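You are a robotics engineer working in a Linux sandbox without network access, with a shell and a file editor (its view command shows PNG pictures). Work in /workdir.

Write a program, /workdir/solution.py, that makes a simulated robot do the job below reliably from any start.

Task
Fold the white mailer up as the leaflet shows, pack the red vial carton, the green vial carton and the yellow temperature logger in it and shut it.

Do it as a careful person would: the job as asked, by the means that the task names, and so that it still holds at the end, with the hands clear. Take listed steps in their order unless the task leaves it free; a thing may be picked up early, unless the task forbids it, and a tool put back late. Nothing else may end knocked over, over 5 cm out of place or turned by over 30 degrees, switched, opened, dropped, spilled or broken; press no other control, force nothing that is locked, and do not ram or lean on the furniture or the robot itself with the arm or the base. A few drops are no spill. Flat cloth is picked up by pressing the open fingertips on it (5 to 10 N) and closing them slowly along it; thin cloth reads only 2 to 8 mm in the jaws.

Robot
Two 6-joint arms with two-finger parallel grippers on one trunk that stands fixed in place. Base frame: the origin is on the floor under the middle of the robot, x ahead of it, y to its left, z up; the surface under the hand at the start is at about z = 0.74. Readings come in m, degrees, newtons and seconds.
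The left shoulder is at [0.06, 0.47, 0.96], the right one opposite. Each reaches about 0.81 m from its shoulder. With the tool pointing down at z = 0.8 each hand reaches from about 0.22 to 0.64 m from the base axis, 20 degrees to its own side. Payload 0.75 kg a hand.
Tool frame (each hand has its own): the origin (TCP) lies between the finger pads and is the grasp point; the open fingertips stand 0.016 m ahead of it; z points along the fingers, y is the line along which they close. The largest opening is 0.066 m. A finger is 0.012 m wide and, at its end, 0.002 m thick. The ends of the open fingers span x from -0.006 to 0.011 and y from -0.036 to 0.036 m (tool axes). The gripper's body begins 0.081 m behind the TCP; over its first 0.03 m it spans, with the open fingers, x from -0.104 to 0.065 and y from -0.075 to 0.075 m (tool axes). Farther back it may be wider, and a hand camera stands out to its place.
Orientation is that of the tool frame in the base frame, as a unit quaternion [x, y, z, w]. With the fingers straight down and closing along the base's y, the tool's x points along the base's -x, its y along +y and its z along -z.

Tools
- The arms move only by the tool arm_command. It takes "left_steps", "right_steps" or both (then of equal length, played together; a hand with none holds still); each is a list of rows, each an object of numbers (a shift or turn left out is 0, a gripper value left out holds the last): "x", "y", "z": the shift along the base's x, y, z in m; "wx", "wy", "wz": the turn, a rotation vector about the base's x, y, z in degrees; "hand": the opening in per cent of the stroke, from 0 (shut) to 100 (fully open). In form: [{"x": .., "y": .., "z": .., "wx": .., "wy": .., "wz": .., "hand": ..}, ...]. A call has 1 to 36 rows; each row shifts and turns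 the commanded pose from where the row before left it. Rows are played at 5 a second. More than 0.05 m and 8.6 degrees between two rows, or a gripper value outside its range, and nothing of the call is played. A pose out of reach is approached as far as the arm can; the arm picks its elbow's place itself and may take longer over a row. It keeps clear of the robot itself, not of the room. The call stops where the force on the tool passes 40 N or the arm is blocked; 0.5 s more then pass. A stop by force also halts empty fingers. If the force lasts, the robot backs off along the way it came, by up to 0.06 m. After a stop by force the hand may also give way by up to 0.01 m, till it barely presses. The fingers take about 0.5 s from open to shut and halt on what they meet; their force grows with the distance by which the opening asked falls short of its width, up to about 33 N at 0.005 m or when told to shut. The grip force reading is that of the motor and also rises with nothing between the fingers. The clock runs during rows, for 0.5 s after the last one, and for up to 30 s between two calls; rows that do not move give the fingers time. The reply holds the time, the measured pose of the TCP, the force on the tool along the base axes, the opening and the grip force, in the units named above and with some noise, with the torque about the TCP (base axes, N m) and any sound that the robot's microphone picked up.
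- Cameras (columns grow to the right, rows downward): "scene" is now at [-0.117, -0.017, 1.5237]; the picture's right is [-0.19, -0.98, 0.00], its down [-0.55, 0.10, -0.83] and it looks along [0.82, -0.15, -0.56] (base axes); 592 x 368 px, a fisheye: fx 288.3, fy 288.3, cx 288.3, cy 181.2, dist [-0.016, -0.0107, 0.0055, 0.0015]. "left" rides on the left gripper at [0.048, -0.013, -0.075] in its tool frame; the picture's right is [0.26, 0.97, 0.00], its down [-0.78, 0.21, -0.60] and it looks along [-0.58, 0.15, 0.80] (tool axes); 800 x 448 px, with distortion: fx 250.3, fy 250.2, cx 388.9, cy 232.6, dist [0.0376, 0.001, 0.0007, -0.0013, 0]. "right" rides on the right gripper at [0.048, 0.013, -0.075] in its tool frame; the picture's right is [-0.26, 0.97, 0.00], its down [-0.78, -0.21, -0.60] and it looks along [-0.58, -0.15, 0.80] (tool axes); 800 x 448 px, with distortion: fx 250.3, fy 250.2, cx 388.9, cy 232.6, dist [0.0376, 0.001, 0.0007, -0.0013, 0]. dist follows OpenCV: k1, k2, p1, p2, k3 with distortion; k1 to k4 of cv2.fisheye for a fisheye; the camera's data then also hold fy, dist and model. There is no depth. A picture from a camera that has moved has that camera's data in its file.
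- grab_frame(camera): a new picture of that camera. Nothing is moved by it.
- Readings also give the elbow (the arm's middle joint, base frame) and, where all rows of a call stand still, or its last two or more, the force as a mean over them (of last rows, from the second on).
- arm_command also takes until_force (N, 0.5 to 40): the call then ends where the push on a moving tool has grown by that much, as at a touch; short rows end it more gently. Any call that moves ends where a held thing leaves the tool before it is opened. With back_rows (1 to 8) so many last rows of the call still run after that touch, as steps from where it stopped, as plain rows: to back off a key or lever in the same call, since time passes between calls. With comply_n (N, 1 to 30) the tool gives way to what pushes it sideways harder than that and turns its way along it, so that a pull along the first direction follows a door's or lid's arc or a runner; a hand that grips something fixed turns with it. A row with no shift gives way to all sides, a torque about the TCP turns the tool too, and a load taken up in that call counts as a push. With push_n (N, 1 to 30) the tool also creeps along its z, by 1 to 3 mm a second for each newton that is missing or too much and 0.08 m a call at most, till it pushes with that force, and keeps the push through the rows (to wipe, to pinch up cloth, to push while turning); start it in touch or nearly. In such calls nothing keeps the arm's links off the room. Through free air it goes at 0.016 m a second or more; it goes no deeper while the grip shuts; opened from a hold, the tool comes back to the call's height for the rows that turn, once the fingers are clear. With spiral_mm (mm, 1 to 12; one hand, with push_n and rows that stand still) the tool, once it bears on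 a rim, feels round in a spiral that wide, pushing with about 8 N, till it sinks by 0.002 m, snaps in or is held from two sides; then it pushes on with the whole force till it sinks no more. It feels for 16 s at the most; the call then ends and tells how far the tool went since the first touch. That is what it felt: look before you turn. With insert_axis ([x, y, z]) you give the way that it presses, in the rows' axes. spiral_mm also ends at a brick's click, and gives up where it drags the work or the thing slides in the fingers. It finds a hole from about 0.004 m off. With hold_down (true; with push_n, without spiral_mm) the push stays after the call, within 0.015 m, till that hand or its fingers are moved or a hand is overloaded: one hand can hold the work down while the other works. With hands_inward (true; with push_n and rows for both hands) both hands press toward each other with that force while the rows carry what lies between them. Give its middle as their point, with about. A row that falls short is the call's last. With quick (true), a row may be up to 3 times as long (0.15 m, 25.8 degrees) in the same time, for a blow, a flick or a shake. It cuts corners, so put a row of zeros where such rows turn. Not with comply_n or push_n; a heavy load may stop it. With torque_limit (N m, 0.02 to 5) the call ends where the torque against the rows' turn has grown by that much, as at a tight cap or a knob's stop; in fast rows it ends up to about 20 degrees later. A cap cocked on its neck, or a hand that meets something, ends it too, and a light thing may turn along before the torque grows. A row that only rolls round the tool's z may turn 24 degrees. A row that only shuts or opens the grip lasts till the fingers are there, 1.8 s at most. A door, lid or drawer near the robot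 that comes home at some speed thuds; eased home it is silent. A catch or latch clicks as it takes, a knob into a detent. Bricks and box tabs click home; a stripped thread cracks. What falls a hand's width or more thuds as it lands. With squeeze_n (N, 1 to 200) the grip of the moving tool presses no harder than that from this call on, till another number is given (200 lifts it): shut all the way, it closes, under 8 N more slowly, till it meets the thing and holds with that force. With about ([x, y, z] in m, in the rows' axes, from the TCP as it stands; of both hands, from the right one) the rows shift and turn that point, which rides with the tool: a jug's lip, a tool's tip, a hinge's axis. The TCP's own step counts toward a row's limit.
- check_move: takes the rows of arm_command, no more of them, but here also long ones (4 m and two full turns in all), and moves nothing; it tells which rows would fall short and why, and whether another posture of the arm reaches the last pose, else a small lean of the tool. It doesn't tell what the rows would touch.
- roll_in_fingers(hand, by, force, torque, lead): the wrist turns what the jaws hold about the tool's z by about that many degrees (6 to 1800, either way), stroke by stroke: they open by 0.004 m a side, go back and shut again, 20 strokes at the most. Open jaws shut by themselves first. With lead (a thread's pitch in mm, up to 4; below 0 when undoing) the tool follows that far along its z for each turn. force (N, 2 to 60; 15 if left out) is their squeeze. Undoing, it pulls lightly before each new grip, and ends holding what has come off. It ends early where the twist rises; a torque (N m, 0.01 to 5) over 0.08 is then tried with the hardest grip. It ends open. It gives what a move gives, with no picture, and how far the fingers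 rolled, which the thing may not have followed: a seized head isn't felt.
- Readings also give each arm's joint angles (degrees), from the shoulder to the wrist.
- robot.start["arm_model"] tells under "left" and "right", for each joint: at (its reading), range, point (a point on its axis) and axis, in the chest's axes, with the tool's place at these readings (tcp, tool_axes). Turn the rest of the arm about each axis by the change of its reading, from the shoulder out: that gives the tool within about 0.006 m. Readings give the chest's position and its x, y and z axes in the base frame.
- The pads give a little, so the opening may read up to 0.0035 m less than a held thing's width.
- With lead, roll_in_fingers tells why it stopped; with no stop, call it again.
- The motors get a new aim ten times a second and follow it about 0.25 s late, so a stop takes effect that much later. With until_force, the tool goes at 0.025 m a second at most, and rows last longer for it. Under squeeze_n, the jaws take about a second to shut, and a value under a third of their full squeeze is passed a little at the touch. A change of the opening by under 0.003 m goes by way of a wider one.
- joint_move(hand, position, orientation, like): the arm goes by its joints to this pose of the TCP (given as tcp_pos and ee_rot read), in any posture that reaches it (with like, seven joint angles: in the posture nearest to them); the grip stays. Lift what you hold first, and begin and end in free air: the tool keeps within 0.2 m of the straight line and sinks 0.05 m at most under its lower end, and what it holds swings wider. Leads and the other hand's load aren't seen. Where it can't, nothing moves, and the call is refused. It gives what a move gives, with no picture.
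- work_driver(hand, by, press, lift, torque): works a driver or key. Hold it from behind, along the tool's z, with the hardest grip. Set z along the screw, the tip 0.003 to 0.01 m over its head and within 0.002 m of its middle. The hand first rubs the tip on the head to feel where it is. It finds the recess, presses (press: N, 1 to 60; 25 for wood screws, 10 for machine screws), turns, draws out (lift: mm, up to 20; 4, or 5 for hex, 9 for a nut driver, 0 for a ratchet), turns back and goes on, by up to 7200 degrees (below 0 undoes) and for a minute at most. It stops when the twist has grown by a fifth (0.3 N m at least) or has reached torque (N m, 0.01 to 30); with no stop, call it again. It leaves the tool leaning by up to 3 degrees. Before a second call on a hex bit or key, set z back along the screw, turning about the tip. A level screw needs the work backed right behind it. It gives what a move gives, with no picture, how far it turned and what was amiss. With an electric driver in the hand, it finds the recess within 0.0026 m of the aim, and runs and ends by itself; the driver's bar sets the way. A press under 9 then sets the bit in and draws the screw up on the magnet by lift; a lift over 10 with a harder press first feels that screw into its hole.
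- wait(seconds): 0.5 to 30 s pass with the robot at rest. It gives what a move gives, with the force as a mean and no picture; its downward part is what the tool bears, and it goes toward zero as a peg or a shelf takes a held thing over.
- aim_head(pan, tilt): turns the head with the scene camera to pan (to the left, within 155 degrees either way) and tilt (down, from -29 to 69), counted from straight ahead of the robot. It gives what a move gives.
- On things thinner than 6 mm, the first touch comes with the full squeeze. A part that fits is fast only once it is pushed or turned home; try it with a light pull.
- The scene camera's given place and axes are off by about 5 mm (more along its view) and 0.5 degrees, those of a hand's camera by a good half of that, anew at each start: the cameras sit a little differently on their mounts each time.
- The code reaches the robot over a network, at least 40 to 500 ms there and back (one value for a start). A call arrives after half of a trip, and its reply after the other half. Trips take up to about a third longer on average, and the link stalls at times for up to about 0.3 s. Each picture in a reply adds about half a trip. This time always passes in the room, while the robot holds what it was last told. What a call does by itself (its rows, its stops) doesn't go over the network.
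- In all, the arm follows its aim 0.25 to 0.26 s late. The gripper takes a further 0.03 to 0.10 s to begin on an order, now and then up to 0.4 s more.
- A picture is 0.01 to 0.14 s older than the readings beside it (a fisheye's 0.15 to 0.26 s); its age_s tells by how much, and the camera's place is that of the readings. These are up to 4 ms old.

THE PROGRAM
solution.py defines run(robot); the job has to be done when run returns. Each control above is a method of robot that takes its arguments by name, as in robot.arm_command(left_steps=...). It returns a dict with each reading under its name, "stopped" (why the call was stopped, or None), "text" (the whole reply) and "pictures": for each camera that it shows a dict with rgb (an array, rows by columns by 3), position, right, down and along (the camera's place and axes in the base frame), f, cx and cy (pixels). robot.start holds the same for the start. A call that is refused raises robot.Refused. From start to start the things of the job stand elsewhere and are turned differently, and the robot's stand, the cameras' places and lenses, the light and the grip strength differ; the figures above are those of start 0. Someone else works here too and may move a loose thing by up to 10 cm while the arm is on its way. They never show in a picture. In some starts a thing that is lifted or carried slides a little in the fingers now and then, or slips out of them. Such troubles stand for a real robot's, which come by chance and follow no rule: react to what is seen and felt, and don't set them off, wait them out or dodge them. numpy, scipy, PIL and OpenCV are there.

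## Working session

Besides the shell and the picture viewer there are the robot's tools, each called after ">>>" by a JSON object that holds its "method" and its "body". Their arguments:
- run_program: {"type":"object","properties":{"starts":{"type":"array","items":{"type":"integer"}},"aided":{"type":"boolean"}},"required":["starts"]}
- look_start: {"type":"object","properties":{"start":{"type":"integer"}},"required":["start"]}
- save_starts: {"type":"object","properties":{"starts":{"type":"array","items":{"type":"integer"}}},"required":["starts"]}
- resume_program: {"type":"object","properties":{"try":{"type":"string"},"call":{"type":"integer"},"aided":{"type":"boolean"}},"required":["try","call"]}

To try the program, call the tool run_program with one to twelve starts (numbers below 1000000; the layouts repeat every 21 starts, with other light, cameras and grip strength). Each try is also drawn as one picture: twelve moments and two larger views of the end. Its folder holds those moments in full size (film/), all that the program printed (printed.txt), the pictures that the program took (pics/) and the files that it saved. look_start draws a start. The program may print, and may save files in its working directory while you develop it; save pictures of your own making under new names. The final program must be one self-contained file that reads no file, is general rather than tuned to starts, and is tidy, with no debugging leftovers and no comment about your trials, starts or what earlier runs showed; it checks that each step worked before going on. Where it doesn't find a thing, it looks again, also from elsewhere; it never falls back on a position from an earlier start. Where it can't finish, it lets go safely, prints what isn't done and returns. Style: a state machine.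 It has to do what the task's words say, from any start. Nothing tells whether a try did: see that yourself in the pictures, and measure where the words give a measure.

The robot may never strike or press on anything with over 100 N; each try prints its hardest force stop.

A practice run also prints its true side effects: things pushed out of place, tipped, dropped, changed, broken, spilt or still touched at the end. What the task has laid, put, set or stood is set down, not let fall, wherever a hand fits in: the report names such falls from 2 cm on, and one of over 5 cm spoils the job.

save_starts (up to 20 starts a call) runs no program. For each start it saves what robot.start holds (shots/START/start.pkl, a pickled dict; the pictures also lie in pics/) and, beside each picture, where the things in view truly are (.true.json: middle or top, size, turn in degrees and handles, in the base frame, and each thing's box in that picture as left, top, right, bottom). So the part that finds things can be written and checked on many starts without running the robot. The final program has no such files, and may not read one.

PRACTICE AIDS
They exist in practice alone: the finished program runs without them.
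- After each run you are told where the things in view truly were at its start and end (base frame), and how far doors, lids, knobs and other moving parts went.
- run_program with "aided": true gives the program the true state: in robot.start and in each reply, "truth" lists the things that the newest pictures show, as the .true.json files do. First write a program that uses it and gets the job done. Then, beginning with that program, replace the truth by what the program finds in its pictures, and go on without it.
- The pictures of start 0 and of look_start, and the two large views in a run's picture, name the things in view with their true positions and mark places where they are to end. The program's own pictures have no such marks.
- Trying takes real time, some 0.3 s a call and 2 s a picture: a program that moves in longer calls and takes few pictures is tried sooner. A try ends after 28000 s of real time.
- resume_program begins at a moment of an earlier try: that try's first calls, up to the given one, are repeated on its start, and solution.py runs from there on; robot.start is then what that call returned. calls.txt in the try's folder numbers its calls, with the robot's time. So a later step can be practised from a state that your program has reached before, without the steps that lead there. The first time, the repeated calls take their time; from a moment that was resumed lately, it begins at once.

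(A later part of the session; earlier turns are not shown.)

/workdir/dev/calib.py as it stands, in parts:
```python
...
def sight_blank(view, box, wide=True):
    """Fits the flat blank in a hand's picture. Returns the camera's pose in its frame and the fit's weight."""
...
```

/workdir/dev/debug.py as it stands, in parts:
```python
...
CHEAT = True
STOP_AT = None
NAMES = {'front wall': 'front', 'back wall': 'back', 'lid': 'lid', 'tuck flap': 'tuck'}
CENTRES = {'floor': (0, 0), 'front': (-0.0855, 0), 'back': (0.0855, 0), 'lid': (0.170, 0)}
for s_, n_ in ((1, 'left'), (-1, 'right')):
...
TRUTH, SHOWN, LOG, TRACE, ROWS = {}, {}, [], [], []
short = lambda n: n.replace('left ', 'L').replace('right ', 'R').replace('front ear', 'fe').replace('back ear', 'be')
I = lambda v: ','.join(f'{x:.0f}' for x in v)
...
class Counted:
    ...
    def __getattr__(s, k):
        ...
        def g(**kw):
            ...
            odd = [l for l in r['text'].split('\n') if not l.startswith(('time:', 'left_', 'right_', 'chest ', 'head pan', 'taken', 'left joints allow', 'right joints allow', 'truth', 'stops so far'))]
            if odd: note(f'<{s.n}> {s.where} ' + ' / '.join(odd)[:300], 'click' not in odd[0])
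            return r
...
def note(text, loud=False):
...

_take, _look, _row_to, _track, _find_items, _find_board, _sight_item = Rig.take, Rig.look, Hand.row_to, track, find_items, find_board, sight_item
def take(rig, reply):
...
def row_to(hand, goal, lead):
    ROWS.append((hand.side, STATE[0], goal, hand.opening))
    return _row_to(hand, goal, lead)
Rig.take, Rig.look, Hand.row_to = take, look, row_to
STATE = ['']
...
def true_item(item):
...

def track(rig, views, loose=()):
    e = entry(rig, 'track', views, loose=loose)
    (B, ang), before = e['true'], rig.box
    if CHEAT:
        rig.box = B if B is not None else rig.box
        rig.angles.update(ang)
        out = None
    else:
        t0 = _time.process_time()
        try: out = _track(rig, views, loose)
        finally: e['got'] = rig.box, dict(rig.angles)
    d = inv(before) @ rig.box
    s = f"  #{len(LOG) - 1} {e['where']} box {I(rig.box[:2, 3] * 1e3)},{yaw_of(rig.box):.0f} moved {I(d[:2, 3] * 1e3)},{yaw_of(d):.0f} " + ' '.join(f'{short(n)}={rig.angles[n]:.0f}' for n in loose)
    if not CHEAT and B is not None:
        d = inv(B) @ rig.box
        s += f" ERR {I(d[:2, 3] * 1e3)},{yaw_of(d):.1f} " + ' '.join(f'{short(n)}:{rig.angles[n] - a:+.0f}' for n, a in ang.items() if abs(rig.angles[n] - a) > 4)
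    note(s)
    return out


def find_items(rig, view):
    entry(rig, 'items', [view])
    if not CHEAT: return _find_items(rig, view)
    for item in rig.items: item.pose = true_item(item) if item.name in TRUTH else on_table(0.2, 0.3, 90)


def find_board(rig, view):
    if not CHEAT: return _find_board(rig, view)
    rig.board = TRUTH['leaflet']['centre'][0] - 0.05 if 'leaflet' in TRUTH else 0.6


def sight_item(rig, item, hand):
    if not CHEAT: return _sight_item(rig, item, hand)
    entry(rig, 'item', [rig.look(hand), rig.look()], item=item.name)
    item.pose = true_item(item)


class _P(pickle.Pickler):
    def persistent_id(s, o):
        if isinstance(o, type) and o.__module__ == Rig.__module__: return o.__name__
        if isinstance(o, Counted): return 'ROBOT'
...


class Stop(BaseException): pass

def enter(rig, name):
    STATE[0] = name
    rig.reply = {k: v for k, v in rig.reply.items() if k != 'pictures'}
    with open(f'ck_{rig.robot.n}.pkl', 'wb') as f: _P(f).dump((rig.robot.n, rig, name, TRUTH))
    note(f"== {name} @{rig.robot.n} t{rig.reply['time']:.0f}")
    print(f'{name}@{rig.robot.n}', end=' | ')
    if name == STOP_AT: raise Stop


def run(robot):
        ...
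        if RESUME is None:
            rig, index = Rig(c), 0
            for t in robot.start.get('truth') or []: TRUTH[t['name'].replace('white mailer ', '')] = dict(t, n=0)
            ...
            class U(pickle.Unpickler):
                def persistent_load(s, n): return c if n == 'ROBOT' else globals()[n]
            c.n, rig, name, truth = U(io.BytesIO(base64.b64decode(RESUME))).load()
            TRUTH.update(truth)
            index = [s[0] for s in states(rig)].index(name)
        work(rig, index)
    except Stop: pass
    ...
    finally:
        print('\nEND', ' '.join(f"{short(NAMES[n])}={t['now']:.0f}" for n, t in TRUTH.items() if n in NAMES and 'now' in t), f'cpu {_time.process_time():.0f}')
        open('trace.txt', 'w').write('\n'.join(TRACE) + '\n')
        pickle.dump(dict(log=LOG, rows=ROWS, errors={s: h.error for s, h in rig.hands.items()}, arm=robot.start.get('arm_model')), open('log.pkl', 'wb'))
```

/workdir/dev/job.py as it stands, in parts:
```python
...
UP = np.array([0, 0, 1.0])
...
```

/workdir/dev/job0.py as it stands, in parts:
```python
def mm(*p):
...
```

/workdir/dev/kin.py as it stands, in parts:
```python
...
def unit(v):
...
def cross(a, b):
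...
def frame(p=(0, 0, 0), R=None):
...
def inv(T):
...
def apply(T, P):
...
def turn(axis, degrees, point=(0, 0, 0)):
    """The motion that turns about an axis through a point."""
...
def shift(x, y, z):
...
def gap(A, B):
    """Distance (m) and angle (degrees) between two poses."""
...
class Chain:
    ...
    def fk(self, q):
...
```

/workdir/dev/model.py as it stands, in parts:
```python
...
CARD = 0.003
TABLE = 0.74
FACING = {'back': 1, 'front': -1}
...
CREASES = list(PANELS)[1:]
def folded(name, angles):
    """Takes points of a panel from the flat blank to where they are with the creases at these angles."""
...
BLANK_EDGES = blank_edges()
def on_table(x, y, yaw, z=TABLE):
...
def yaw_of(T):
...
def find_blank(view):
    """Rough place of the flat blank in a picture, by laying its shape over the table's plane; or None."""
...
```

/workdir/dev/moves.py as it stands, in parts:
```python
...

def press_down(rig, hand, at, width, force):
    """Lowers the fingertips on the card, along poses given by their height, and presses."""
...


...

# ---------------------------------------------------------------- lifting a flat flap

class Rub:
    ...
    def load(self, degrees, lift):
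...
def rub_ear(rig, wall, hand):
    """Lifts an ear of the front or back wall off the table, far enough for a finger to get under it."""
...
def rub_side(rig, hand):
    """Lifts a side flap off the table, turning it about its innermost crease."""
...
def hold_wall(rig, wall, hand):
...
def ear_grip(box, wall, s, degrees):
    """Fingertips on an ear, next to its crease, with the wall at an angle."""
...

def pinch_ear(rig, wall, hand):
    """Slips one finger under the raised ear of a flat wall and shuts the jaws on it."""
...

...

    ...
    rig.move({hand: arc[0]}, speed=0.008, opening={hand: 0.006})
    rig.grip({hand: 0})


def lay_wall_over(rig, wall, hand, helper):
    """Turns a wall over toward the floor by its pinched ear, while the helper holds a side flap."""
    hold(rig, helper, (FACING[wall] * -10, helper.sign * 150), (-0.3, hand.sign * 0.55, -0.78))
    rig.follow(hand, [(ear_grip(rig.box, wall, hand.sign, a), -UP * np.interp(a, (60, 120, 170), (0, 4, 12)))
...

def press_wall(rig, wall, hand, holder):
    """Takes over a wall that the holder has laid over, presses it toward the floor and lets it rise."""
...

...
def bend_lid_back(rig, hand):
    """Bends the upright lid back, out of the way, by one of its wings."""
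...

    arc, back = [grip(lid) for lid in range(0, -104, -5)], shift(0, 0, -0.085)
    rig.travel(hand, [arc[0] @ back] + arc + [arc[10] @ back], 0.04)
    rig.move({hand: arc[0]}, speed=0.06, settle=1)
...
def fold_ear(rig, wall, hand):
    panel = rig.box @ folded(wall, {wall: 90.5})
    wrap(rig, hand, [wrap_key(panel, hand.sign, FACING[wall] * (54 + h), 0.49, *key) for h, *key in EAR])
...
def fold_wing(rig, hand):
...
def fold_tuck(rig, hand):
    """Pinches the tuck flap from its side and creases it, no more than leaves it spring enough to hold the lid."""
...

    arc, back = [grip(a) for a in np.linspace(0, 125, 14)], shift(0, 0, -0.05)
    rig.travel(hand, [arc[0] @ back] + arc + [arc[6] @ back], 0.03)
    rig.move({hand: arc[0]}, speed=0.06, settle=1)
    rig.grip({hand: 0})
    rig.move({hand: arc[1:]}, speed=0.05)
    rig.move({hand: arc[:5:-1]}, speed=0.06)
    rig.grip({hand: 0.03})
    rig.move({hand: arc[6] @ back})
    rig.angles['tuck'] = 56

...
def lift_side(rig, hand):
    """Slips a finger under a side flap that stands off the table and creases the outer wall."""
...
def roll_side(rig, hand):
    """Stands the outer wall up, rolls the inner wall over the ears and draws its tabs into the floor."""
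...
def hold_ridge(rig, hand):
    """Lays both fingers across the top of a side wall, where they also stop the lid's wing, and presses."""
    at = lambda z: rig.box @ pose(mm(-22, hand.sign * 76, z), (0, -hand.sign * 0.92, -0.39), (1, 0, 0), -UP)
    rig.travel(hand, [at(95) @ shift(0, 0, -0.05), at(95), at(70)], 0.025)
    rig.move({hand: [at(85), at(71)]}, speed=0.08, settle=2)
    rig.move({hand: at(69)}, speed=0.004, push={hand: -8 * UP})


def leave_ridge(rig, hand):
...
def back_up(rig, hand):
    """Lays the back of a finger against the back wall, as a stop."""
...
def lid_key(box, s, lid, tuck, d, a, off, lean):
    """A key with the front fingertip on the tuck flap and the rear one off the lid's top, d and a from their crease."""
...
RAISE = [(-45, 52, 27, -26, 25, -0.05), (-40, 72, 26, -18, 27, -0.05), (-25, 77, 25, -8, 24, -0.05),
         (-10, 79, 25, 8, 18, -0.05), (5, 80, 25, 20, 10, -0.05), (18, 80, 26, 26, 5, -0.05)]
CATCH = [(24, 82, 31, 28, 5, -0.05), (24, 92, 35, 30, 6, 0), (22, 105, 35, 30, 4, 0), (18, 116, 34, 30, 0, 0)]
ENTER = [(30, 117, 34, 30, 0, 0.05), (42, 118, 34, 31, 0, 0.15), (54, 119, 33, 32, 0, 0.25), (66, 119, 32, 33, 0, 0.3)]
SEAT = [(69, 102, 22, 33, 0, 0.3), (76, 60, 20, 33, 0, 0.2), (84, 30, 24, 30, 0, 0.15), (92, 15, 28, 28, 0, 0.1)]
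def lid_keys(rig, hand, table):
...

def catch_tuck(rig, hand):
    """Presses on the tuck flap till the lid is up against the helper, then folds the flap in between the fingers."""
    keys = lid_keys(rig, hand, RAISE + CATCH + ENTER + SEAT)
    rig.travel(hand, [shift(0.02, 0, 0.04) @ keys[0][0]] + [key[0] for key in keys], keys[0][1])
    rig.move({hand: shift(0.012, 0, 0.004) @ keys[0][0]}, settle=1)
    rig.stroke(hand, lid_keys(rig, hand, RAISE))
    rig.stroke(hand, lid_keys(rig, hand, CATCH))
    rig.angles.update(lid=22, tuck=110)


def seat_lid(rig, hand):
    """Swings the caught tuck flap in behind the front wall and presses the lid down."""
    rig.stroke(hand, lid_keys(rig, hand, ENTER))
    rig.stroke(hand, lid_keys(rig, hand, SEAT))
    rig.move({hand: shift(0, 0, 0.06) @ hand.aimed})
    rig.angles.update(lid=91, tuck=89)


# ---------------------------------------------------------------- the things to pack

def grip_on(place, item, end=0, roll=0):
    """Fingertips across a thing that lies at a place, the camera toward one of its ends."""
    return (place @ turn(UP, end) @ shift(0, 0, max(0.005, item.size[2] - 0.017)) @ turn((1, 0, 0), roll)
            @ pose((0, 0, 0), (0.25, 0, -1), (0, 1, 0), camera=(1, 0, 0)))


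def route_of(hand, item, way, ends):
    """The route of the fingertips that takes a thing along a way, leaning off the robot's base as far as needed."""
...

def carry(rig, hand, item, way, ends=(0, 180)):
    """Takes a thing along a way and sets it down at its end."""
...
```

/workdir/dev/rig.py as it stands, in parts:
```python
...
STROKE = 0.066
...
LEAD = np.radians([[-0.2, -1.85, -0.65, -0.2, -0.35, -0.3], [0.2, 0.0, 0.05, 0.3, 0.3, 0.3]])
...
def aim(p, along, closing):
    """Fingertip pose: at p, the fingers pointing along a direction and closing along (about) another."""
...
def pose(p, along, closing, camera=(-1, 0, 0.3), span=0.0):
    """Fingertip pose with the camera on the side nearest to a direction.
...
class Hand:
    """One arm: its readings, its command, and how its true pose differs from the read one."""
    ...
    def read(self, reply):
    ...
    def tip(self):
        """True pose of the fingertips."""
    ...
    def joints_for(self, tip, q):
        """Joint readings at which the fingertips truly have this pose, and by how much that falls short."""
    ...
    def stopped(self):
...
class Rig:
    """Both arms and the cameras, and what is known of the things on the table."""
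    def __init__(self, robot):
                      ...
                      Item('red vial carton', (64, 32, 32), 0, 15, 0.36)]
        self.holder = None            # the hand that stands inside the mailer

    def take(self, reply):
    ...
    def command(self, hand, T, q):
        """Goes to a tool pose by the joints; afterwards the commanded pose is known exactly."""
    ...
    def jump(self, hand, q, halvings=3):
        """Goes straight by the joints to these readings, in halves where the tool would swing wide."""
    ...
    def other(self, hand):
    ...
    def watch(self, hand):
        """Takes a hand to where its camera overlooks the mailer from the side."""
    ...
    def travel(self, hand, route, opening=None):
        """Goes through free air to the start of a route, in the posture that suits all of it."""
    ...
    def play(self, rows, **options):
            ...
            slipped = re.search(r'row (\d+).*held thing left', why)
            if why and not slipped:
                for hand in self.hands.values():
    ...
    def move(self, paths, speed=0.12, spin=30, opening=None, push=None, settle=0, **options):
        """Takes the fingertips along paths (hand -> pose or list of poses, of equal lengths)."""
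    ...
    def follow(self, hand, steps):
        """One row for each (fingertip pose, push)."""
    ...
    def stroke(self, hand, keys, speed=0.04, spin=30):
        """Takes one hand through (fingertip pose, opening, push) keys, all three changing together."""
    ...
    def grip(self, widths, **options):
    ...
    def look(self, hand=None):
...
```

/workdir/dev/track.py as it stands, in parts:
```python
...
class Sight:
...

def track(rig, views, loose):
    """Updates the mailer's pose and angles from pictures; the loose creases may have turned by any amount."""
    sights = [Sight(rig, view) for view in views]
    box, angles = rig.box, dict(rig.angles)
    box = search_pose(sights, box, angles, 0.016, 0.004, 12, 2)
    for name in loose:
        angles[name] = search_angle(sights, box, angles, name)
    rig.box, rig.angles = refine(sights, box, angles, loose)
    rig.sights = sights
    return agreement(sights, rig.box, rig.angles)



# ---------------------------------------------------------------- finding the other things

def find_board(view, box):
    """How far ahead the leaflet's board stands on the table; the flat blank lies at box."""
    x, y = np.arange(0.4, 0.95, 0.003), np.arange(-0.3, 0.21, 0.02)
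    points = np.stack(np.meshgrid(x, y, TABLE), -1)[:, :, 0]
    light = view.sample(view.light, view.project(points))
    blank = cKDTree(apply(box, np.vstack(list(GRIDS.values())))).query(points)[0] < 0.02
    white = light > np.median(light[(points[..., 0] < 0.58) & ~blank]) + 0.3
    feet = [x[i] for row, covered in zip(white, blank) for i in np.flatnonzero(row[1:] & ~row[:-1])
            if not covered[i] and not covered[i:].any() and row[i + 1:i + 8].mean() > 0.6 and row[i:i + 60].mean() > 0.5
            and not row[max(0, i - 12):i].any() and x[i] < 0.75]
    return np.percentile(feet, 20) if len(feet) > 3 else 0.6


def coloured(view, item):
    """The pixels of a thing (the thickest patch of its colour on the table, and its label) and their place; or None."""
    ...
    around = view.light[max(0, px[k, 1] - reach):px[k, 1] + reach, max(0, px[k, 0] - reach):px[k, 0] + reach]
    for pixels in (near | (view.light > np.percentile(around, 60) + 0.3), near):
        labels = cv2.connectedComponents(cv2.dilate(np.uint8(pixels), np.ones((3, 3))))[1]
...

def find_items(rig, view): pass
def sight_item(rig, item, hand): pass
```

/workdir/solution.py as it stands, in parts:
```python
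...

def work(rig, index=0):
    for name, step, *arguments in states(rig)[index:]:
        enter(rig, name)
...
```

```bash
cd /workdir && cp -r dev old/dev_082 && mv dev/job.py dev/job0.py old/ 2>/dev/null; python3 - <<'E'
def sub(path, pairs):
    s=open(path).read()
    for a,b in pairs:
        assert s.count(a)==1,(path,a,s.count(a))
        s=s.replace(a,b)
    open(path,'w').write(s)
def between(path,a,b,new):
    s=open(path).read(); i=s.index(a); j=s.index(b,i) if b else len(s)
    open(path,'w').write(s[:i]+new+s[j:])

between('dev/track.py','def track(','# ---------------------------------------------------------------- finding the other','''def track(rig, views, loose):
    """Updates the mailer's pose and angles from pictures; the loose creases may have turned by any amount."""
    for wide in (False, True):
        sights = [Sight(rig, view) for view in views]
        box, angles = rig.box, dict(rig.angles)
        if wide:
            box = search_pose(sights[:1], box, angles, 0.12, 0.008, 40, 5)
        box = search_pose(sights, box, angles, 0.016, 0.004, 12, 2)
        for name in loose:
            angles[name] = search_angle(sights, box, angles, name)
        box, angles = refine(sights, box, angles, loose)
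        share = agreement(sights, box, angles)
        rig.sights = sights
        for sight in sights:
            sight.view.pose = sight.told
        if share > (0.55 if wide else 0.7):
            rig.box, rig.angles = box, angles
            return share
        loose = [*loose, *free_creases(rig)]
    raise Trouble('the mailer is not where and how it should be')


def free_creases(rig):
    """The creases that no locked side wall holds."""
    held = [f'{side} {name}' for side in rig.locked for name in ('front ear', 'back ear', 'top', 'inner')]
    return [name for name in CREASES if name not in held + ['front', 'back'] * bool(held)]


''')
between('dev/track.py','def find_items',None,'''def notice(rig, item, view):
    """Whether a picture shows a thing; its pose is taken from there unless it lies about where it was."""
    patch = coloured(view, item)
    if patch and (item.pose is None or np.hypot(*(patch[1] - item.pose[:3, 3])[:2]) > 0.04):
        item.pose = fit_item(item, view, patch)[0]
    return bool(patch)


def sight_item(rig, item, hand):
    """Takes a thing's pose from the hand that is over it, or roughly from the head. Tells whether it is sure."""
    fits = []
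    for camera in (hand, None):
        view = rig.look(camera)
        patch = coloured(view, item)
        if patch:
            fits.append(fit_item(item, view, patch, TABLE + CARD * in_mailer(rig, patch[1])))
            if camera and fits[0][1] > 0.7:
                break
    if not fits:
        item.pose = None
        raise Trouble(f'the {item.name} is gone')
    place = max(fits, key=lambda fit: fit[1])[0]
    item.pose = place if place[:3, 0] @ item.pose[:3, 0] > 0 else place @ turn(UP, 180)
    return camera is hand


def in_mailer(rig, point):
    return bool((np.abs(apply(inv(rig.box), point)[:2]) < (0.06, 0.093)).all())


def place_across(rig, item, view):
    """How far to the left of the mailer's middle a thing lies in it (mm), seen from the head; or None."""
    patch = coloured(view, item, label=False)
    if patch:
        points = apply(inv(rig.box), view.on_plane(patch[0], TABLE + CARD + item.size[2]))
        low, high = np.percentile(points[:, 1], (3, 97))
        if in_mailer(rig, patch[1]) and high - low < item.size[1] + 0.012:
            return 500 * (low + high)
    return None
''')
sub('dev/track.py',[("def coloured(view, item):","def coloured(view, item, label=True):"),
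("for pixels in (near | (view.light > np.percentile(around, 60) + 0.3), near):","for pixels in (near | (view.light > np.percentile(around, 60) + 0.3) & label & view.fisheye, near):")])
sub('dev/rig.py',[("""        self.holder = None            # the hand that stands inside the mailer
""","""        self.locked = []              # the sides whose tabs are in the floor
        self.holder = None            # the hand that stands inside the mailer
        self.load = None              # the hand that carries a thing, and the way back to where that lay
"""),("            if why and not slipped:","            if why and (self.load or not slipped):")])

between('dev/moves.py','def press_down','# ---------------------------------------------------------------- lifting a flat','''def lower(rig, hand, p, along, closing, width, z):
    """Brings both fingertips down over a point of the card, to a height."""
    at = lambda z: rig.box @ pose(mm(*p, z), along, closing, UP)
    rig.travel(hand, [at(40) @ shift(0, 0, -0.05), at(40), at(5)], width)
    rig.move({hand: [at(40), at(z)]}, speed=0.08, settle=1)
    return at(5)


def hold(rig, hand, p, along, closing=None, width=0.03, force=10):
    """Holds the card down at a point with both fingertips."""
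    down = lower(rig, hand, p, along, cross(along, UP) if closing is None else closing, width, 5.5)
    rig.move({hand: down}, speed=0.001, push={hand: -force * UP})


def let_go(rig, hand, away):
    """Stops pressing and draws the hand off."""
    rig.move({hand: hand.aimed})
    lifted = shift(0, 0, 0.008) @ hand.aimed
    rig.move({hand: [lifted, frame(rig.box[:3, :3] @ away) @ lifted]}, speed=0.1)


def stand_inside(rig, hand, v, width):
    """Holds the floor down, with the backs of the fingers as stops for the front and back walls."""
    down = lower(rig, hand, (0, hand.sign * v), (0, -hand.sign * 0.25, -1), (1, 0, 0), 0.03, 10)
    rig.grip({hand: 0.051})
    if width < 0.048:
        rig.grip({hand: width})
    rig.move({hand: down}, speed=0.007, push={hand: -13 * UP})


def leave_inside(rig, hand):
    rig.move({hand: shift(0, 0, 0.002) @ hand.aimed})
    if hand.opening > 0.033:
        rig.grip({hand: 0.03})
    let_go(rig, hand, mm(0, hand.sign * 25, 110))


def on_ridge(box, s, z):
    """Both fingers laid across the top of a side wall."""
    return box @ pose(mm(-22, s * 76, z + 65), (0, -s * 0.92, -0.39), (1, 0, 0), -UP)


def sliding_hold(rig, hand):
    """Where a hand presses to slide the mailer: its pose for a pose of the mailer and a height, and its opening."""
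    if hand.side in rig.locked:
        return lambda box, z: on_ridge(box, hand.sign, z), 0.025
    spot = mm(-25, hand.sign * 146)
    if rig.angles['back'] < 30:
        spot = apply(inv(rig.box), (max(rig.box[0, 3], 0.27), rig.box[1, 3] + 0.085 * hand.sign, TABLE))[:2]
    return lambda box, z: pose(apply(box, np.r_[spot, z / 1000]), (-0.1, -0.7 * hand.sign, -1), (0, 1, 0)), 0


def slide(rig, goal, holds):
    """Presses both hands, which hover over their holds, on the card and slides the mailer to a goal."""
    start = rig.box
    rig.move({h: at(start, 5) for h, at in holds.items()}, speed=0.07, settle=1)
    rig.move({h: at(start, 4) for h, at in holds.items()}, speed=0.003, push={h: -7 * UP for h in holds})
    push = {h: 2.5 * unit((at(goal, 0) - at(start, 0))[:3, 3] + 1e-6) - 7 * UP for h, at in holds.items()}
    rig.move({h: at(goal, 4) for h, at in holds.items()}, speed=0.04, push=push)
    rig.box = goal
    rig.move({h: shift(0, 0, 0.003) @ h.tip for h in holds})
    rig.move({h: at(goal, 50) for h, at in holds.items()}, speed=0.1)


''')
between('dev/moves.py','def pinch_ear','def press_wall','''def pinch(rig, hand, what):
    """Shuts the jaws on card."""
    rig.grip({hand: 0})
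    if not 0.0007 < hand.width < 0.006:
        raise Trouble(f'the {hand.side} hand did not get hold of the {what}')


def pinch_ear(rig, wall, hand):
    """Shuts the jaws on a wall's ear; while the wall lies flat, one finger first slips under the raised ear."""
    s, f = hand.sign, FACING[wall]

    def under(v, z, width, u=88):
        p = mm(f * u, s * v, z) + width / 2 * unit((0, -s * 0.69, 0.72))
        return rig.box @ frame(p, ear_grip(np.eye(4), wall, s, 0)[:3, :3])

    arc = [ear_grip(rig.box, wall, s, a) for a in np.linspace(rig.angles[wall], 160, 17)]
    if rig.angles[wall] < 30:
        entry = [under(190, 80, STROKE), under(158, 12, STROKE), under(150, 5, STROKE)]
        rig.travel(hand, entry + arc + [arc[15] @ shift(0, 0, -0.1)], STROKE)
        rig.move({hand: entry[1:]}, speed=0.08, settle=1)
        rig.move({hand: [under(130, 5, STROKE), under(120, 12, STROKE)]}, speed=0.04)
        rig.move({hand: under(104, 4, 0.028, 103)}, speed=0.02, opening={hand: 0.028})
        rig.move({hand: arc[0]}, speed=0.008, opening={hand: 0.006})
    else:
        rig.travel(hand, [arc[0] @ shift(0, 0, -0.08)] + arc + [arc[15] @ shift(0, 0, -0.1)], 0.055)
        rig.move({hand: arc[0]}, speed=0.05, settle=1)
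    pinch(rig, hand, wall + ' ear')


def lay_wall_over(rig, wall, hand, helper):
    """Turns a wall over toward the floor by its pinched ear, while the helper holds a side flap."""
    hold(rig, helper, (FACING[wall] * -10, helper.sign * 150), (-0.3, hand.sign * 0.55, -0.78))
    rig.follow(hand, [(ear_grip(rig.box, wall, hand.sign, a), -UP * np.interp(a, (60, 120, 170), (0, 4, 12)))
                      for a in range(6, 151, 6) if a > rig.angles[wall]])
    rig.angles.update({wall: 147, f'{hand.side} {wall} ear': -38, f'{helper.side} {wall} ear': -27})
    let_go(rig, helper, mm(0, helper.sign * 20, 90))


''')
sub('dev/moves.py',[
("""    arc, back = [grip(lid) for lid in range(0, -104, -5)], shift(0, 0, -0.085)
""","""    arc, back = [grip(lid) for lid in np.linspace(rig.angles['lid'], -100, 21)], shift(0, 0, -0.085)
"""),
("""    rig.grip({hand: 0})
    rig.move({hand: arc[1:]}, speed=0.05)
    rig.move({hand: arc[:9:-1]}, speed=0.06)
    rig.grip({hand: 0.04})
    rig.move({hand: arc[10] @ back})
""","""    pinch(rig, hand, 'wing')
    rig.move({hand: arc[1:]}, speed=0.05)
    rig.move({hand: [grip(lid) for lid in range(-95, -49, 5)]}, speed=0.06)
    rig.grip({hand: 0.04})
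    rig.move({hand: grip(-50) @ back})
"""),("[arc[10] @ back], 0.04)","[grip(-50) @ back], 0.04)"),
("folded(wall, {wall: 90.5})","folded(wall, {wall: np.clip(rig.angles[wall], 87, 93)})"),
("""np.linspace(0, 125, 14)], shift(0, 0, -0.05)
    rig.travel(hand, [arc[0] @ back] + arc + [arc[6] @ back], 0.03)
    rig.move({hand: arc[0]}, speed=0.06, settle=1)
    rig.grip({hand: 0})
    rig.move({hand: arc[1:]}, speed=0.05)
    rig.move({hand: arc[:5:-1]}, speed=0.06)
    rig.grip({hand: 0.03})
    rig.move({hand: arc[6] @ back})
""","""np.linspace(rig.angles['tuck'], 125, 14)], shift(0, 0, -0.05)
    rig.travel(hand, [arc[0] @ back] + arc + [grip(58) @ back], 0.03)
    rig.move({hand: arc[0]}, speed=0.06, settle=1)
    pinch(rig, hand, 'tuck flap')
    rig.move({hand: arc[1:]}, speed=0.05)
    rig.move({hand: [grip(a) for a in np.linspace(115, 58, 7)]}, speed=0.06)
    rig.grip({hand: 0.03})
    rig.move({hand: grip(58) @ back})
"""),
("""    at = lambda z: rig.box @ pose(mm(-22, hand.sign * 76, z), (0, -hand.sign * 0.92, -0.39), (1, 0, 0), -UP)
    rig.travel(hand, [at(95) @ shift(0, 0, -0.05), at(95), at(70)], 0.025)
    rig.move({hand: [at(85), at(71)]}, speed=0.08, settle=2)
    rig.move({hand: at(69)}, speed=0.004, push={hand: -8 * UP})
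""","""    at = lambda z: on_ridge(rig.box, hand.sign, z)
    rig.travel(hand, [at(30) @ shift(0, 0, -0.05), at(30), at(5)], 0.025)
    rig.move({hand: [at(20), at(6)]}, speed=0.08, settle=2)
    rig.move({hand: at(4)}, speed=0.004, push={hand: -8 * UP})
"""),
('"""Lays both fingers across the top of a side wall, where they also stop the lid\'s wing, and presses."""','"""Presses on the top of a side wall, where the fingers also stop the lid\'s wing."""'),
])
between('dev/moves.py','def catch_tuck','def grip_on','''def catch_tuck(rig, hand):
    """Presses on the tuck flap till the lid is up against the helper, then folds the flap in between the fingers."""
    lid, tuck = rig.angles['lid'], rig.angles['tuck']
    if lid < 10:
        table = [(lid, tuck, 27, *RAISE[0][3:])] + [key for key in RAISE[1:] if key[0] > lid] + CATCH
    else:
        table = [(lid, tuck - 15, 30, 26, 10, 0)] + [(lid, *key[1:]) for key in CATCH]
    keys, first = lid_keys(rig, hand, table), lid_key(rig.box, hand.sign, *table[0])[0]
    rig.travel(hand, [shift(0.02 * (lid < 10), 0, 0.04) @ first] + [key[0] for key in keys + lid_keys(rig, hand, ENTER + SEAT)], keys[0][1])
    rig.move({hand: shift(0.012 * (lid < 10), 0, 0.004) @ first}, settle=1)
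    rig.stroke(hand, keys[:-len(CATCH)])
    rig.stroke(hand, keys[-len(CATCH):])
    rig.angles.update(lid=max(lid, 26), tuck=108)


def seat_lid(rig, hand):
    """Swings the caught tuck flap in behind the front wall and presses the lid down."""
    rig.stroke(hand, lid_keys(rig, hand, [key for key in ENTER[:-1] if key[0] > rig.angles['lid'] - 5] + ENTER[-1:]))
    rig.stroke(hand, lid_keys(rig, hand, SEAT))
    rig.move({hand: shift(0, 0, 0.06) @ hand.aimed})
    rig.angles.update(lid=91, tuck=89)


# ---------------------------------------------------------------- the things to pack

''')
sub('dev/moves.py',[("max(0.005, item.size[2] - 0.017)","max(0.005, item.size[2] - 0.013)")])
between('dev/moves.py','def carry(',None,'''def pick_up(rig, hand, item, way, ends):
    """Grips a thing, after a last look at it from just above. Returns the route on which to carry it."""
    opening = item.size[1] + (0.012 if in_mailer(rig, item.pose[:3, 3]) else 0.02)
    for _ in range(4):
        rig.travel(hand, route_of(hand, item, way, ends), opening)
        before = item.pose
        if sight_item(rig, item, hand) and gap(before, item.pose)[0] < 0.02 and gap(before, item.pose)[1] < 25:
            break
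    else:
        raise Trouble(f'the {item.name} is not seen clearly')
    _, grasp, *route = route_of(hand, item, way, ends)
    rig.move({hand: grasp @ shift(0, 0, -0.025)}, speed=0.08, settle=1)
    rig.move({hand: grasp}, speed=0.05, settle=1)
    if gap(hand.tip, grasp)[0] > 0.006:
        raise Trouble(f'the fingers do not get round the {item.name}')
    rig.grip({hand: 0}, squeeze_n=15)
    rig.load = hand, item, [route[0], grasp]
    check_load(rig)
    return route


def check_load(rig):
    hand, item, _ = rig.load
    if not -0.005 < hand.width - item.size[1] < 0.004:
        raise Trouble(f'the {item.name} is not held properly')


def set_free(rig):
    """Opens the jaws just enough to leave the thing that they hold, and lifts them off it."""
    hand, rig.load = rig.load[0], None
    rig.grip({hand: min(STROKE, hand.width + 0.007)}, squeeze_n=200)
    rig.move({hand: shift(0, 0, 0.025) @ hand.aimed}, speed=0.05)
    rig.move({hand: [shift(0, 0, 0.05) @ hand.aimed, shift(0, 0, 0.05) @ hand.aimed @ shift(0, 0, -0.03)]})


def carry(rig, hand, item, way, ends=(0, 180)):
    """Takes a thing along a way and sets it down at its end."""
    *over, end = pick_up(rig, hand, item, way, ends)
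    rig.move({hand: over}, settle=1)
    check_load(rig)
    rig.move({hand: shift(0, 0, 0.022) @ end}, speed=0.06, settle=2)
    rig.move({hand: end}, speed=0.03)
    check_load(rig)
    if (hand.tip - end)[2, 3] > 0.008:
        raise Trouble(f'the {item.name} meets something on its way down')
    set_free(rig)
    item.pose = way[-1]
''')
E
cat > dev/steps.py <<'E'


# ---------------------------------------------------------------- looking and checking

WORK_Y = -0.04      # the mailer is folded this far to the left of the robot's middle


def locate(rig, *hands, loose=()):
    """Finds the mailer's pose and angles anew, from the head and from these hands."""
    views = [rig.look(hand) for hand in (None, *hands)]
    for item in rig.items:
        if not item.packed:
            notice(rig, item, views[0])
    track(rig, views, loose)
    return views[0]


def inspect(rig, *loose):
    """Looks the mailer over with all cameras but that of a hand which holds it."""
    free = [hand for hand in rig.hands.values() if hand is not rig.holder]
    for hand in free:
        rig.watch(hand)
    return locate(rig, *free, loose=loose)


def confirm(rig, *hands):
    """Makes sure that the mailer is still about where the hands were sent."""
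    before = rig.box
    locate(rig, *hands)
    if gap(before, rig.box)[0] > 0.015 or gap(before, rig.box)[1] > 8:
        raise Trouble('the mailer has moved')


def expect(rig, name, low, high):
    if not low <= rig.angles[name] <= high:
        raise Trouble(f'the {name} panel stands at {rig.angles[name]:.0f} degrees')


def seek(rig, item):
    """Looks for a thing from the head, then with both hands from several places."""
    if item.pose is not None or notice(rig, item, rig.look()):
        return
    for x, y in ((0.3, 0.3), (0.5, 0.3), (0.3, 0.1)):
        for hand in rig.hands.values():
            rig.travel(hand, [pose((x, WORK_Y + hand.sign * y, 0.97), (0.15, 0, -1), (0, 1, 0), (1, 0, 0))], STROKE)
            if notice(rig, item, rig.look(hand)) or notice(rig, item, rig.look()):
                return
            rig.watch(hand)
    raise Trouble(f'the {item.name} is not in sight')


def release(rig):
    if rig.holder:
        leave_inside(rig, rig.holder)
        rig.holder = None
        inspect(rig)


def take_hold(rig, hand, v, width):
    """Has this hand, and no other, stand inside the mailer."""
    release(rig)
    stand_inside(rig, hand, v, width)
    rig.holder = hand
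    rig.watch(rig.other(hand))
    confirm(rig, rig.other(hand))


def bring(rig, x, y, yaw, slack=1.0):
    """Slides the mailer to where the next step suits the arms."""
    goal = on_table(x, y, yaw)
    for _ in range(4):
        if gap(rig.box, goal)[0] < 0.012 * slack and gap(rig.box, goal)[1] < 4 * slack:
            return
        release(rig)
        holds = {}
        for hand in rig.hands.values():
            holds[hand], opening = sliding_hold(rig, hand)
            rig.travel(hand, [holds[hand](rig.box, 50), holds[hand](rig.box, 3), holds[hand](goal, 3)], opening)
        confirm(rig, rig.left, rig.right)
        slide(rig, goal, holds)
        inspect(rig)
        slack = max(slack, 1)
    raise Trouble('the mailer does not slide to its place')


def in_the_way(points):
    """Whether any of these points lies where the hands come low while they fold."""
    x, y = points[:, 0], np.abs(points[:, 1] - WORK_Y)
    return (((0.235 < x) & (x < 0.555) & (y < 0.325)) | ((0.3 < x) & (x < 0.48) & (y < 0.39))).any()


def clear_table(rig):
    """Sets aside what lies in the way."""
    for item in rig.items:
        seek(rig, item)
    for item in rig.items:
        if in_the_way(item.points()):
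            release(rig)
            hand = rig.left if item.pose[1, 3] > WORK_Y else rig.right
            others = cKDTree(np.vstack([other.points() for other in rig.items if other is not item]))
            spots = [on_table(x, WORK_Y + hand.sign * y, 0) for x, y in ((0.53, 0.355), (0.53, 0.42), (0.42, 0.42), (0.32, 0.42))]
            room = lambda spot: others.query(apply(spot, [mm(u, v, 15) for u in (-30, 0, 30) for v in (-30, 0, 30)]))[0].min()
            spot = max(spots, key=lambda spot: min(room(spot), 0.015) - 0.01 * gap(spot, item.pose)[0])
            carry(rig, hand, item, [shift(0, 0, 0.04) @ spot, spot])
            inspect(rig)


# ---------------------------------------------------------------- the states of the job

def find_mailer(rig):
    """The flat blank's rough place, with the head's picture that shows it."""
    for pan, tilt in ((0, 48), (15, 55), (-15, 55), (0, 38)):
        rig.take(rig.robot.aim_head(pan=pan, tilt=tilt))
        scene = rig.look()
        box = find_blank(scene)
        if box is not None:
            return box, scene
    raise Trouble('the mailer is not in sight')


def survey(rig):
    """Finds the blank and the leaflet, and calibrates the arms and the cameras on the blank."""
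    hands, rig.box, rig.head = list(rig.hands.values()), None, np.eye(4)
    for hand in hands:
        hand.error, hand.mount = 0 * hand.error, hand.mount_read
        rig.jump(hand, hand.joints_for(aim((0.33, hand.sign * 0.36, 1.02), -UP, (0, 1, 0)), hand.q)[0])
    rig.grip({hand: STROKE for hand in hands})
    box, scene = find_mailer(rig)
    rough, seen, misfit = box, [], np.inf
    for hand in hands:
        s, c = hand.sign, np.maximum(box[:3, 3], (0.3, -1, 0))
        for p, lean, roll in (((20, 100, 150), (-0.35, 0.35), 0), ((0, 100, 100), (0, 0.35), 70), ((0, 60, 80), (0, 0.8), 0)):
            place = aim(c + mm(*p) * (1, s, 1), (lean[0], -s * lean[1], -1), (0, 1, 0)) @ turn(UP, s * roll)
            rig.move({hand: place}, speed=0.2, spin=38)
            view = rig.look(hand)
            if hand.mount is hand.mount_read:
                hand.mount_read = inv(hand.tcp) @ view.reported
                hand.mount = fit_mount(view, hand.mount_read, hand.width)[0]
                view.pose = hand.camera(view.q)
            fit = sight_blank(view, box)
            if fit:
                seen.append((view, *fit))
                box, misfit = calibrate(hands, seen, box)
        rig.move({hand: aim(c + (0, s * 0.22, 0.14), (0, -s * 0.5, -1), (0, 1, 0))}, speed=0.2)
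    if len(seen) < 5 or misfit > 2 or gap(rough, box)[0] > 0.03:
        raise Trouble('the views of the mailer do not agree')
    rig.box = on_table(*box[:2, 3], yaw_of(box))
    camera = fit_camera(scene, inv(rig.box) @ scene.reported, BLANK_EDGES, scene.pale, (6, 4, 3, 2, 2),
                        (0.007, np.radians(0.7)), 10)[0]
    rig.head = rig.box @ camera @ inv(scene.reported)
    scene.pose = rig.head @ scene.reported
    rig.board = find_board(scene, rig.box)
    for item in rig.items:
        notice(rig, item, scene)


def raise_wall(rig, wall):
    hand, helper = rig.left, rig.right
    ear = f'{hand.side} {wall} ear'
    if wall == 'back':
        bring(rig, min(0.33, rig.board - 0.288), WORK_Y, -10)
    else:
        bring(rig, 0.357, WORK_Y, -6, 2)
    clear_table(rig)
    if rig.angles[wall] < 84:
        if rig.angles[wall] < 30:
            hold_wall(rig, wall, helper)
            confirm(rig, hand)
            for _ in range(3):
                if rig.angles[ear] < 16:
                    rub_ear(rig, wall, hand)
                    rig.angles[ear] = 20
                    locate(rig, hand, loose=[ear])
            expect(rig, ear, 14, 60)
        pinch_ear(rig, wall, hand)
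        if rig.angles[wall] < 30:
            let_go(rig, helper, mm(0, helper.sign * 60, 40))
        lay_wall_over(rig, wall, hand, helper)
        locate(rig, helper, loose=[wall])
        expect(rig, wall, 130, 170)
        press_wall(rig, wall, helper, hand)
        inspect(rig, wall)
    expect(rig, wall, 84, 110)


def lid_back(rig):
    hand, helper = rig.left, rig.right
    bring(rig, 0.357, WORK_Y, -6)
    if rig.angles['lid'] > -33:
        hold(rig, helper, (-40, hand.sign * 30), (0.15, hand.sign * 0.1, -1), (1, 0, 0), 0, 14)
        confirm(rig, hand)
        bend_lid_back(rig, hand)
        let_go(rig, helper, mm(-10, 0, 90))
        inspect(rig, 'lid')
    expect(rig, 'lid', -65, -33)


def fold_ears(rig, hand):
    ears = {wall: f'{hand.side} {wall} ear' for wall in ('front', 'back')}
    if min(rig.angles[ear] for ear in ears.values()) < 80:
        bring(rig, 0.388, WORK_Y, -3, 1 if hand is rig.left else 2)
        clear_table(rig)
        take_hold(rig, rig.other(hand), 25 if hand is rig.left else 38, 0.051)
    for wall, ear in ears.items():
        if rig.angles[ear] < 80:
            fold_ear(rig, wall, hand)
            inspect(rig, ear)
        expect(rig, ear, 80, 110)


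def lock_side(rig, hand):
    flap = [f'{hand.side} {name}' for name in ('outer', 'top', 'inner')]
    height = lambda: apply(folded(flap[2], rig.angles), mm(0, hand.sign * 224, 0))[2]
    if hand.side not in rig.locked:
        if rig.angles[flap[0]] < 20:
            fold_ears(rig, hand)
            bring(rig, 0.388, WORK_Y, -3, 2.5)
            clear_table(rig)
        take_hold(rig, rig.other(hand), 25 if rig.locked else 38, 0.04)
        for _ in range(5):
            if height() < 0.011:
                rub_side(rig, hand)
                locate(rig, hand, loose=flap)
        if height() < 0.011:
            raise Trouble(f'the {hand.side} side flap does not come off the table')
        if rig.angles[flap[0]] < 24:
            lift_side(rig, hand)
            locate(rig, hand, loose=flap)
            expect(rig, flap[0], 20, 70)
        roll_side(rig, hand)
        inspect(rig, *flap)
        expect(rig, flap[0], 84, 96)
        rig.locked.append(hand.side)


def set_sides(rig):
    """Presses both side walls home, on the way to where the lid is worked."""
    bring(rig, 0.365, 0.015, 0, 0)


def crease_lid(rig, hand):
    wing = hand.side + ' wing'
    if rig.angles['tuck'] < 45 or rig.angles[wing] < 84:
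        bring(rig, 0.365, 0.015, 0, 2)
        release(rig)
        rig.holder = rig.other(hand)
        hold(rig, rig.holder, (-10, rig.holder.sign * 5), (0, hand.sign * 0.25, -1), (1, 0, 0), 0.022, 12)
        confirm(rig, hand)
    if rig.angles['tuck'] < 45:
        fold_tuck(rig, hand)
        inspect(rig, 'tuck', 'lid')
        expect(rig, 'tuck', 45, 80)
    if rig.angles[wing] < 84:
        fold_wing(rig, hand)
        inspect(rig, wing, 'lid')
        expect(rig, wing, 84, 115)


def pack(rig, item, side):
    """Lays a thing across the floor: the logger in the middle, a carton on one side of it."""
    release(rig)
    bring(rig, 0.365, 0.015, 0, 2)
    scene = inspect(rig)
    middle = place_across(rig, rig.items[0], scene) if side else 0
    if middle is None:
        rig.items[0].packed = False
        raise Trouble(f'the {rig.items[0].name} is not in its place')
    v = np.clip(middle + side * 43, -46, 46)
    there = lambda found: found is not None and abs(found - v) < (9 if side else 5)
    if not there(place_across(rig, item, scene)):
        item.packed = False
        seek(rig, item)
        hand = rig.left if item.pose[1, 3] > rig.box[1, 3] else rig.right
        way = [(-15, hand.sign * 210, 85), (-15, v, 85), (0, v, 85), (0, v, 4)][2 * in_mailer(rig, item.pose[:3, 3]):]
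        carry(rig, hand, item, [rig.box @ frame(mm(*p)) for p in way], (0,))
        if not there(place_across(rig, item, inspect(rig))):
            raise Trouble(f'the {item.name} is not in its place')
    item.packed = True


def shut(rig):
    hand, helper = rig.right, rig.left
    if rig.angles['lid'] < 84:
        bring(rig, 0.365, 0.015, 0, 2)
        if rig.angles['lid'] < 10:
            hold_ridge(rig, helper)
            confirm(rig, hand)
            catch_tuck(rig, hand)
            leave_ridge(rig, helper)
        else:
            catch_tuck(rig, hand)
        rig.watch(helper)
        locate(rig, helper, loose=('lid', 'tuck'))
        expect(rig, 'lid', 10, 70)
        expect(rig, 'tuck', 80, 128)
        back_up(rig, helper)
        seat_lid(rig, hand)
        let_go(rig, helper, mm(15, helper.sign * 30, 60))
        inspect(rig, 'lid', 'tuck')
    expect(rig, 'lid', 84, 100)


def back_off(rig):
    """Lets go safely: puts back what is carried, and draws both hands out the way they point."""
    for hand in rig.hands.values():
        hand.stopped()
        hand.lead = LEAD.mean(0)
        rig.command(hand, hand.chain.fk(hand.q + hand.lead), hand.q)
    if rig.load and rig.load[0].width > 0.01:
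        hand, _, (above, grasp) = rig.load
        height = (above - hand.tip)[2, 3] if gap(hand.tip, grasp)[0] > 0.02 else None
        rig.move({hand: [grasp] if height is None else [shift(0, 0, height) @ hand.tip, above, grasp]}, speed=0.08)
        set_free(rig)
    rig.load = rig.holder = None
    for hand in rig.hands.values():
        if hand.tip[2, 3] < TABLE + 0.17:
            inside = rig.box is not None and in_mailer(rig, hand.tip[:3, 3]) and hand.opening > 0.033 and hand.tip[2, 3] < TABLE + 0.012
            rig.grip({hand: 0.03 if inside else max(hand.opening, min(STROKE, hand.width + 0.014))}, squeeze_n=200)
            out = shift(0, 0, 0.003) @ hand.aimed @ shift(0, 0, -0.07)
            rig.move({hand: out}, speed=0.06)
            rig.move({hand: shift(0, 0, 0.03) @ out})


def recover(rig):
    """Lets go, and finds out anew how everything stands."""
    back_off(rig)
    if rig.box is not None:
        inspect(rig, *free_creases(rig))
        rig.locked = [side for side in rig.locked if rig.angles[side + ' outer'] > 80]


def states(rig):
    left, right, (logger, green, red) = rig.left, rig.right, rig.items
    return [('survey', survey), ('back wall', raise_wall, 'back'), ('lid back', lid_back),
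            ('front wall', raise_wall, 'front'), ('left ears', fold_ears, left), ('right ears', fold_ears, right),
            ('right side', lock_side, right), ('left side', lock_side, left), ('set sides', set_sides),
            ('right wing', crease_lid, right), ('left wing', crease_lid, left), ('logger', pack, logger, 0),
            ('green', pack, green, -1), ('red', pack, red, 1), ('shut', shut)]


def work(rig, index=0):
    table, failures, troubled = states(rig), Counter(), False
    while index < len(table):
        name, step, *arguments = table[index]
        enter(rig, name, troubled)
        try:
            if troubled:
                recover(rig)
            step(rig, *arguments)
            index, troubled = index + 1, False
        except (Trouble, rig.robot.Refused) as trouble:
            print(f'{name}: {trouble}')
            failures[name], troubled = failures[name] + 1, True
            if failures[name] > 4:
                back_off(rig)
                print('not done:', ', '.join(state[0] for state in table[index:]))
                return


def enter(rig, name, troubled):
    pass


def run(robot):
    work(Rig(robot))
E
python3 - <<'E'
s=open('/workdir/dev/debug.py').read()
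s=s.replace("_take, _look, _row_to, _track, _find_items, _find_board, _sight_item = Rig.take, Rig.look, Hand.row_to, track, find_items, find_board, sight_item","_take, _look, _row_to, _track, _sight_item, _calibrate, _place_across, _Trouble = Rig.take, Rig.look, Hand.row_to, track, sight_item, calibrate, place_across, Trouble.__init__")
s=s.replace("    ROWS.append((hand.side, STATE[0], goal, hand.opening))\n","")
a,b=s.index("def track(rig"),s.index("class _P(")
s=s[:a]+'''def track(rig, views, loose=()):
    e = entry(rig, 'track', views, loose=loose)
    (B, ang), before, q = e['true'], rig.box, 0
    try: q = _track(rig, views, loose)
    finally:
        e['got'] = rig.box, dict(rig.angles); rig.sights = None
        d = inv(before) @ rig.box
        s = f"  #{len(LOG) - 1} q{q:.2f} box {I(rig.box[:2, 3] * 1e3)},{yaw_of(rig.box):.0f} moved {I(d[:2, 3] * 1e3)},{yaw_of(d):.0f} " + ' '.join(f'{short(n)}={rig.angles[n]:.0f}' for n in loose)
        if B is not None:
            d = inv(B) @ rig.box
            s += f" ERR {I(d[:2, 3] * 1e3)},{yaw_of(d):.1f} " + ' '.join(f'{short(n)}:{rig.angles[n] - a:+.0f}' for n, a in ang.items() if abs(rig.angles[n] - a) > 4)
        note(s)


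def sight_item(rig, item, hand):
    looks, before = [], item.pose
    def spy(h=None): looks.append(Rig.look(rig, h)); return looks[-1]
    rig.look = spy
    try: sure = _sight_item(rig, item, hand)
    finally:
        del rig.look
        entry(rig, 'item', looks, item=item.name)
    d = inv(true_item(item)) @ item.pose if item.name in TRUTH else np.eye(4)
    note(f'  #{len(LOG) - 1} item {item.name[:5]} sure={sure} moved {gap(before, item.pose)[0] * 1e3:.0f} ERR {I(d[:2, 3] * 1e3)},{(yaw_of(d) + 90) % 180 - 90:.0f}')
    return sure


def calibrate(hands, seen, box):
    out = _calibrate(hands, seen, box)
    note(f'  # calibrate {len(seen)} misfit {out[1]:.2f}')
    return out


def place_across(rig, item, view):
    v = _place_across(rig, item, view)
    note(f'  # across {item.name[:5]} {v}')
    return v


def trouble_init(s, *a):
    _Trouble(s, *a)
    if 'cannot reach its work' not in a[0]: note(f'!! {a[0]}')
Trouble.__init__ = trouble_init


'''+s[b:]
s=s.replace("def enter(rig, name):","def enter(rig, name, troubled):").replace("dump((rig.robot.n, rig, name, TRUTH))","dump((rig.robot.n, rig, name, TRUTH, troubled))")
s=s.replace("""    print(f'{name}@{rig.robot.n}', end=' | ')
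    if name == STOP_AT: raise Stop""","""    if troubled: print(f'@{rig.robot.n}', end=' '); TROUBLES.append(name)
    if name == STOP_AT or len(TROUBLES) > MOST: raise Stop""")
s=s.replace("STOP_AT = None","STOP_AT = None\nMOST = 6\nTROUBLES = []")
s=s.replace("c.n, rig, name, truth = U(","c.n, rig, name, truth, troubled = U(").replace("rig, index = Rig(c), 0","rig, index, troubled = Rig(c), 0, False").replace("work(rig, index)","work(rig, index, troubled)")
s=s.replace("if odd: note(f'<{s.n}> {s.where} ' + ' / '.join(odd)[:300], 'click' not in odd[0])","if odd: note(f'<{s.n}> {s.where} ' + ' / '.join(odd)[:300])")
s=s.replace("print('\\nEND',","print('END', STATE[0], c.n,")
open('/workdir/dev/debug.py','w').write(s)
s=open('/workdir/dev/steps.py').read()
s=s.replace("def work(rig, index=0):\n    table, failures, troubled = states(rig), Counter(), False","def work(rig, index=0, troubled=False):\n    table, failures = states(rig), Counter()")
open('/workdir/dev/steps.py','w').write(s)
E
python3 tools/build.py && python3 -c "import pyflakes" 2>&1; grep -n "w[0-9]\.[0-9]" runs/082_start1/trace.txt | grep -E "grip|pinch" | head -20
```

```text
Traceback (most recent call last):
  File "<string>", line 1, in <module>
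    import pyflakes
ModuleNotFoundError: No module named 'pyflakes'
14:19 travel/grip L -31,223,139 off -1,3,-2 F 4,-4,-3 w0.2 R 26,-226,141 off 0,-1,1 F 9,3,-4 w65.9
16:21 travel/grip L -16,87,74 off 1,-2,0 F -6,7,3 w0.2 R 25,-226,141 off -0,-2,0 F 10,4,-2 w0.0
90:105 raise_wall/pinch_ear L 105,95,8 off 2,-2,1 F -2,-1,7 w2.4 Lbe=40
91:106 pinch_ear/grip L 105,94,8 off 2,-3,1 F -3,-0,7 w2.0 R 82,-34,7 off 3,-0,2 F -4,-3,25 w30.5 Lbe=42
102:118 travel/grip L 23,96,27 off 1,3,-4 F 4,-3,16 w1.7 R -3,-175,106 off -1,-1,3 F 7,5,-5 w20.0 Rbe=-31 lid=2
124:141 travel/grip L -28,149,75 off -0,-1,0 F -6,3,3 w0.4
137:156 travel/grip R 32,-286,181 off -0,-1,1 F -3,1,0 w0.0
145:165 travel/grip R -41,30,7 off 0,1,2 F -4,-7,27 w0.0
186:209 raise_wall/pinch_ear L -103,96,8 off 0,-0,1 F 1,1,7 w6.2 Lfe=34
187:210 pinch_ear/grip L -103,94,11 off 0,-2,3 F -3,0,8 w2.0 Lfe=42
198:222 travel/grip L -16,98,32 off -2,1,1 F -8,5,22 w2.0 R 8,-172,102 off -1,-2,-1 F 4,2,-6 w20.0 front=149
217:242 travel/grip L -31,291,180 off -1,-0,1 F 7,-2,-7 w0.0
219:244 travel/grip L -29,150,75 off 1,-0,-0 F -6,6,4 w0.0
227:252 travel/grip L -17,290,178 off -1,0,2 F 8,-0,-5 w66.0 R -26,-147,79 off -1,-1,-1 F 1,2,-8 w0.0
250:279 travel/grip L -24,289,179 off -1,1,0 F 7,-2,-7 w0.0
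288:321 travel/grip L 2,37,6 off 1,-2,1 F -4,2,24 w51.1 R 8,-288,179 off 0,-0,1 F -1,2,-6 w0.0
418:461 fold_tuck/grip R 145,-58,149 off -0,0,-4 F 12,5,-0 w1.9 lid=-42
552:611 travel/grip L -41,134,91 off -0,1,-1 F 6,-3,-9 w0.2 R 3,6,139 off -0,1,-1 F -3,-2,3 w39.5 [white 389,15,1,-93,0] [green 376,-21,19,177,0] [yellow 383,27,12,-3,0] lid=33 tuck=94
```

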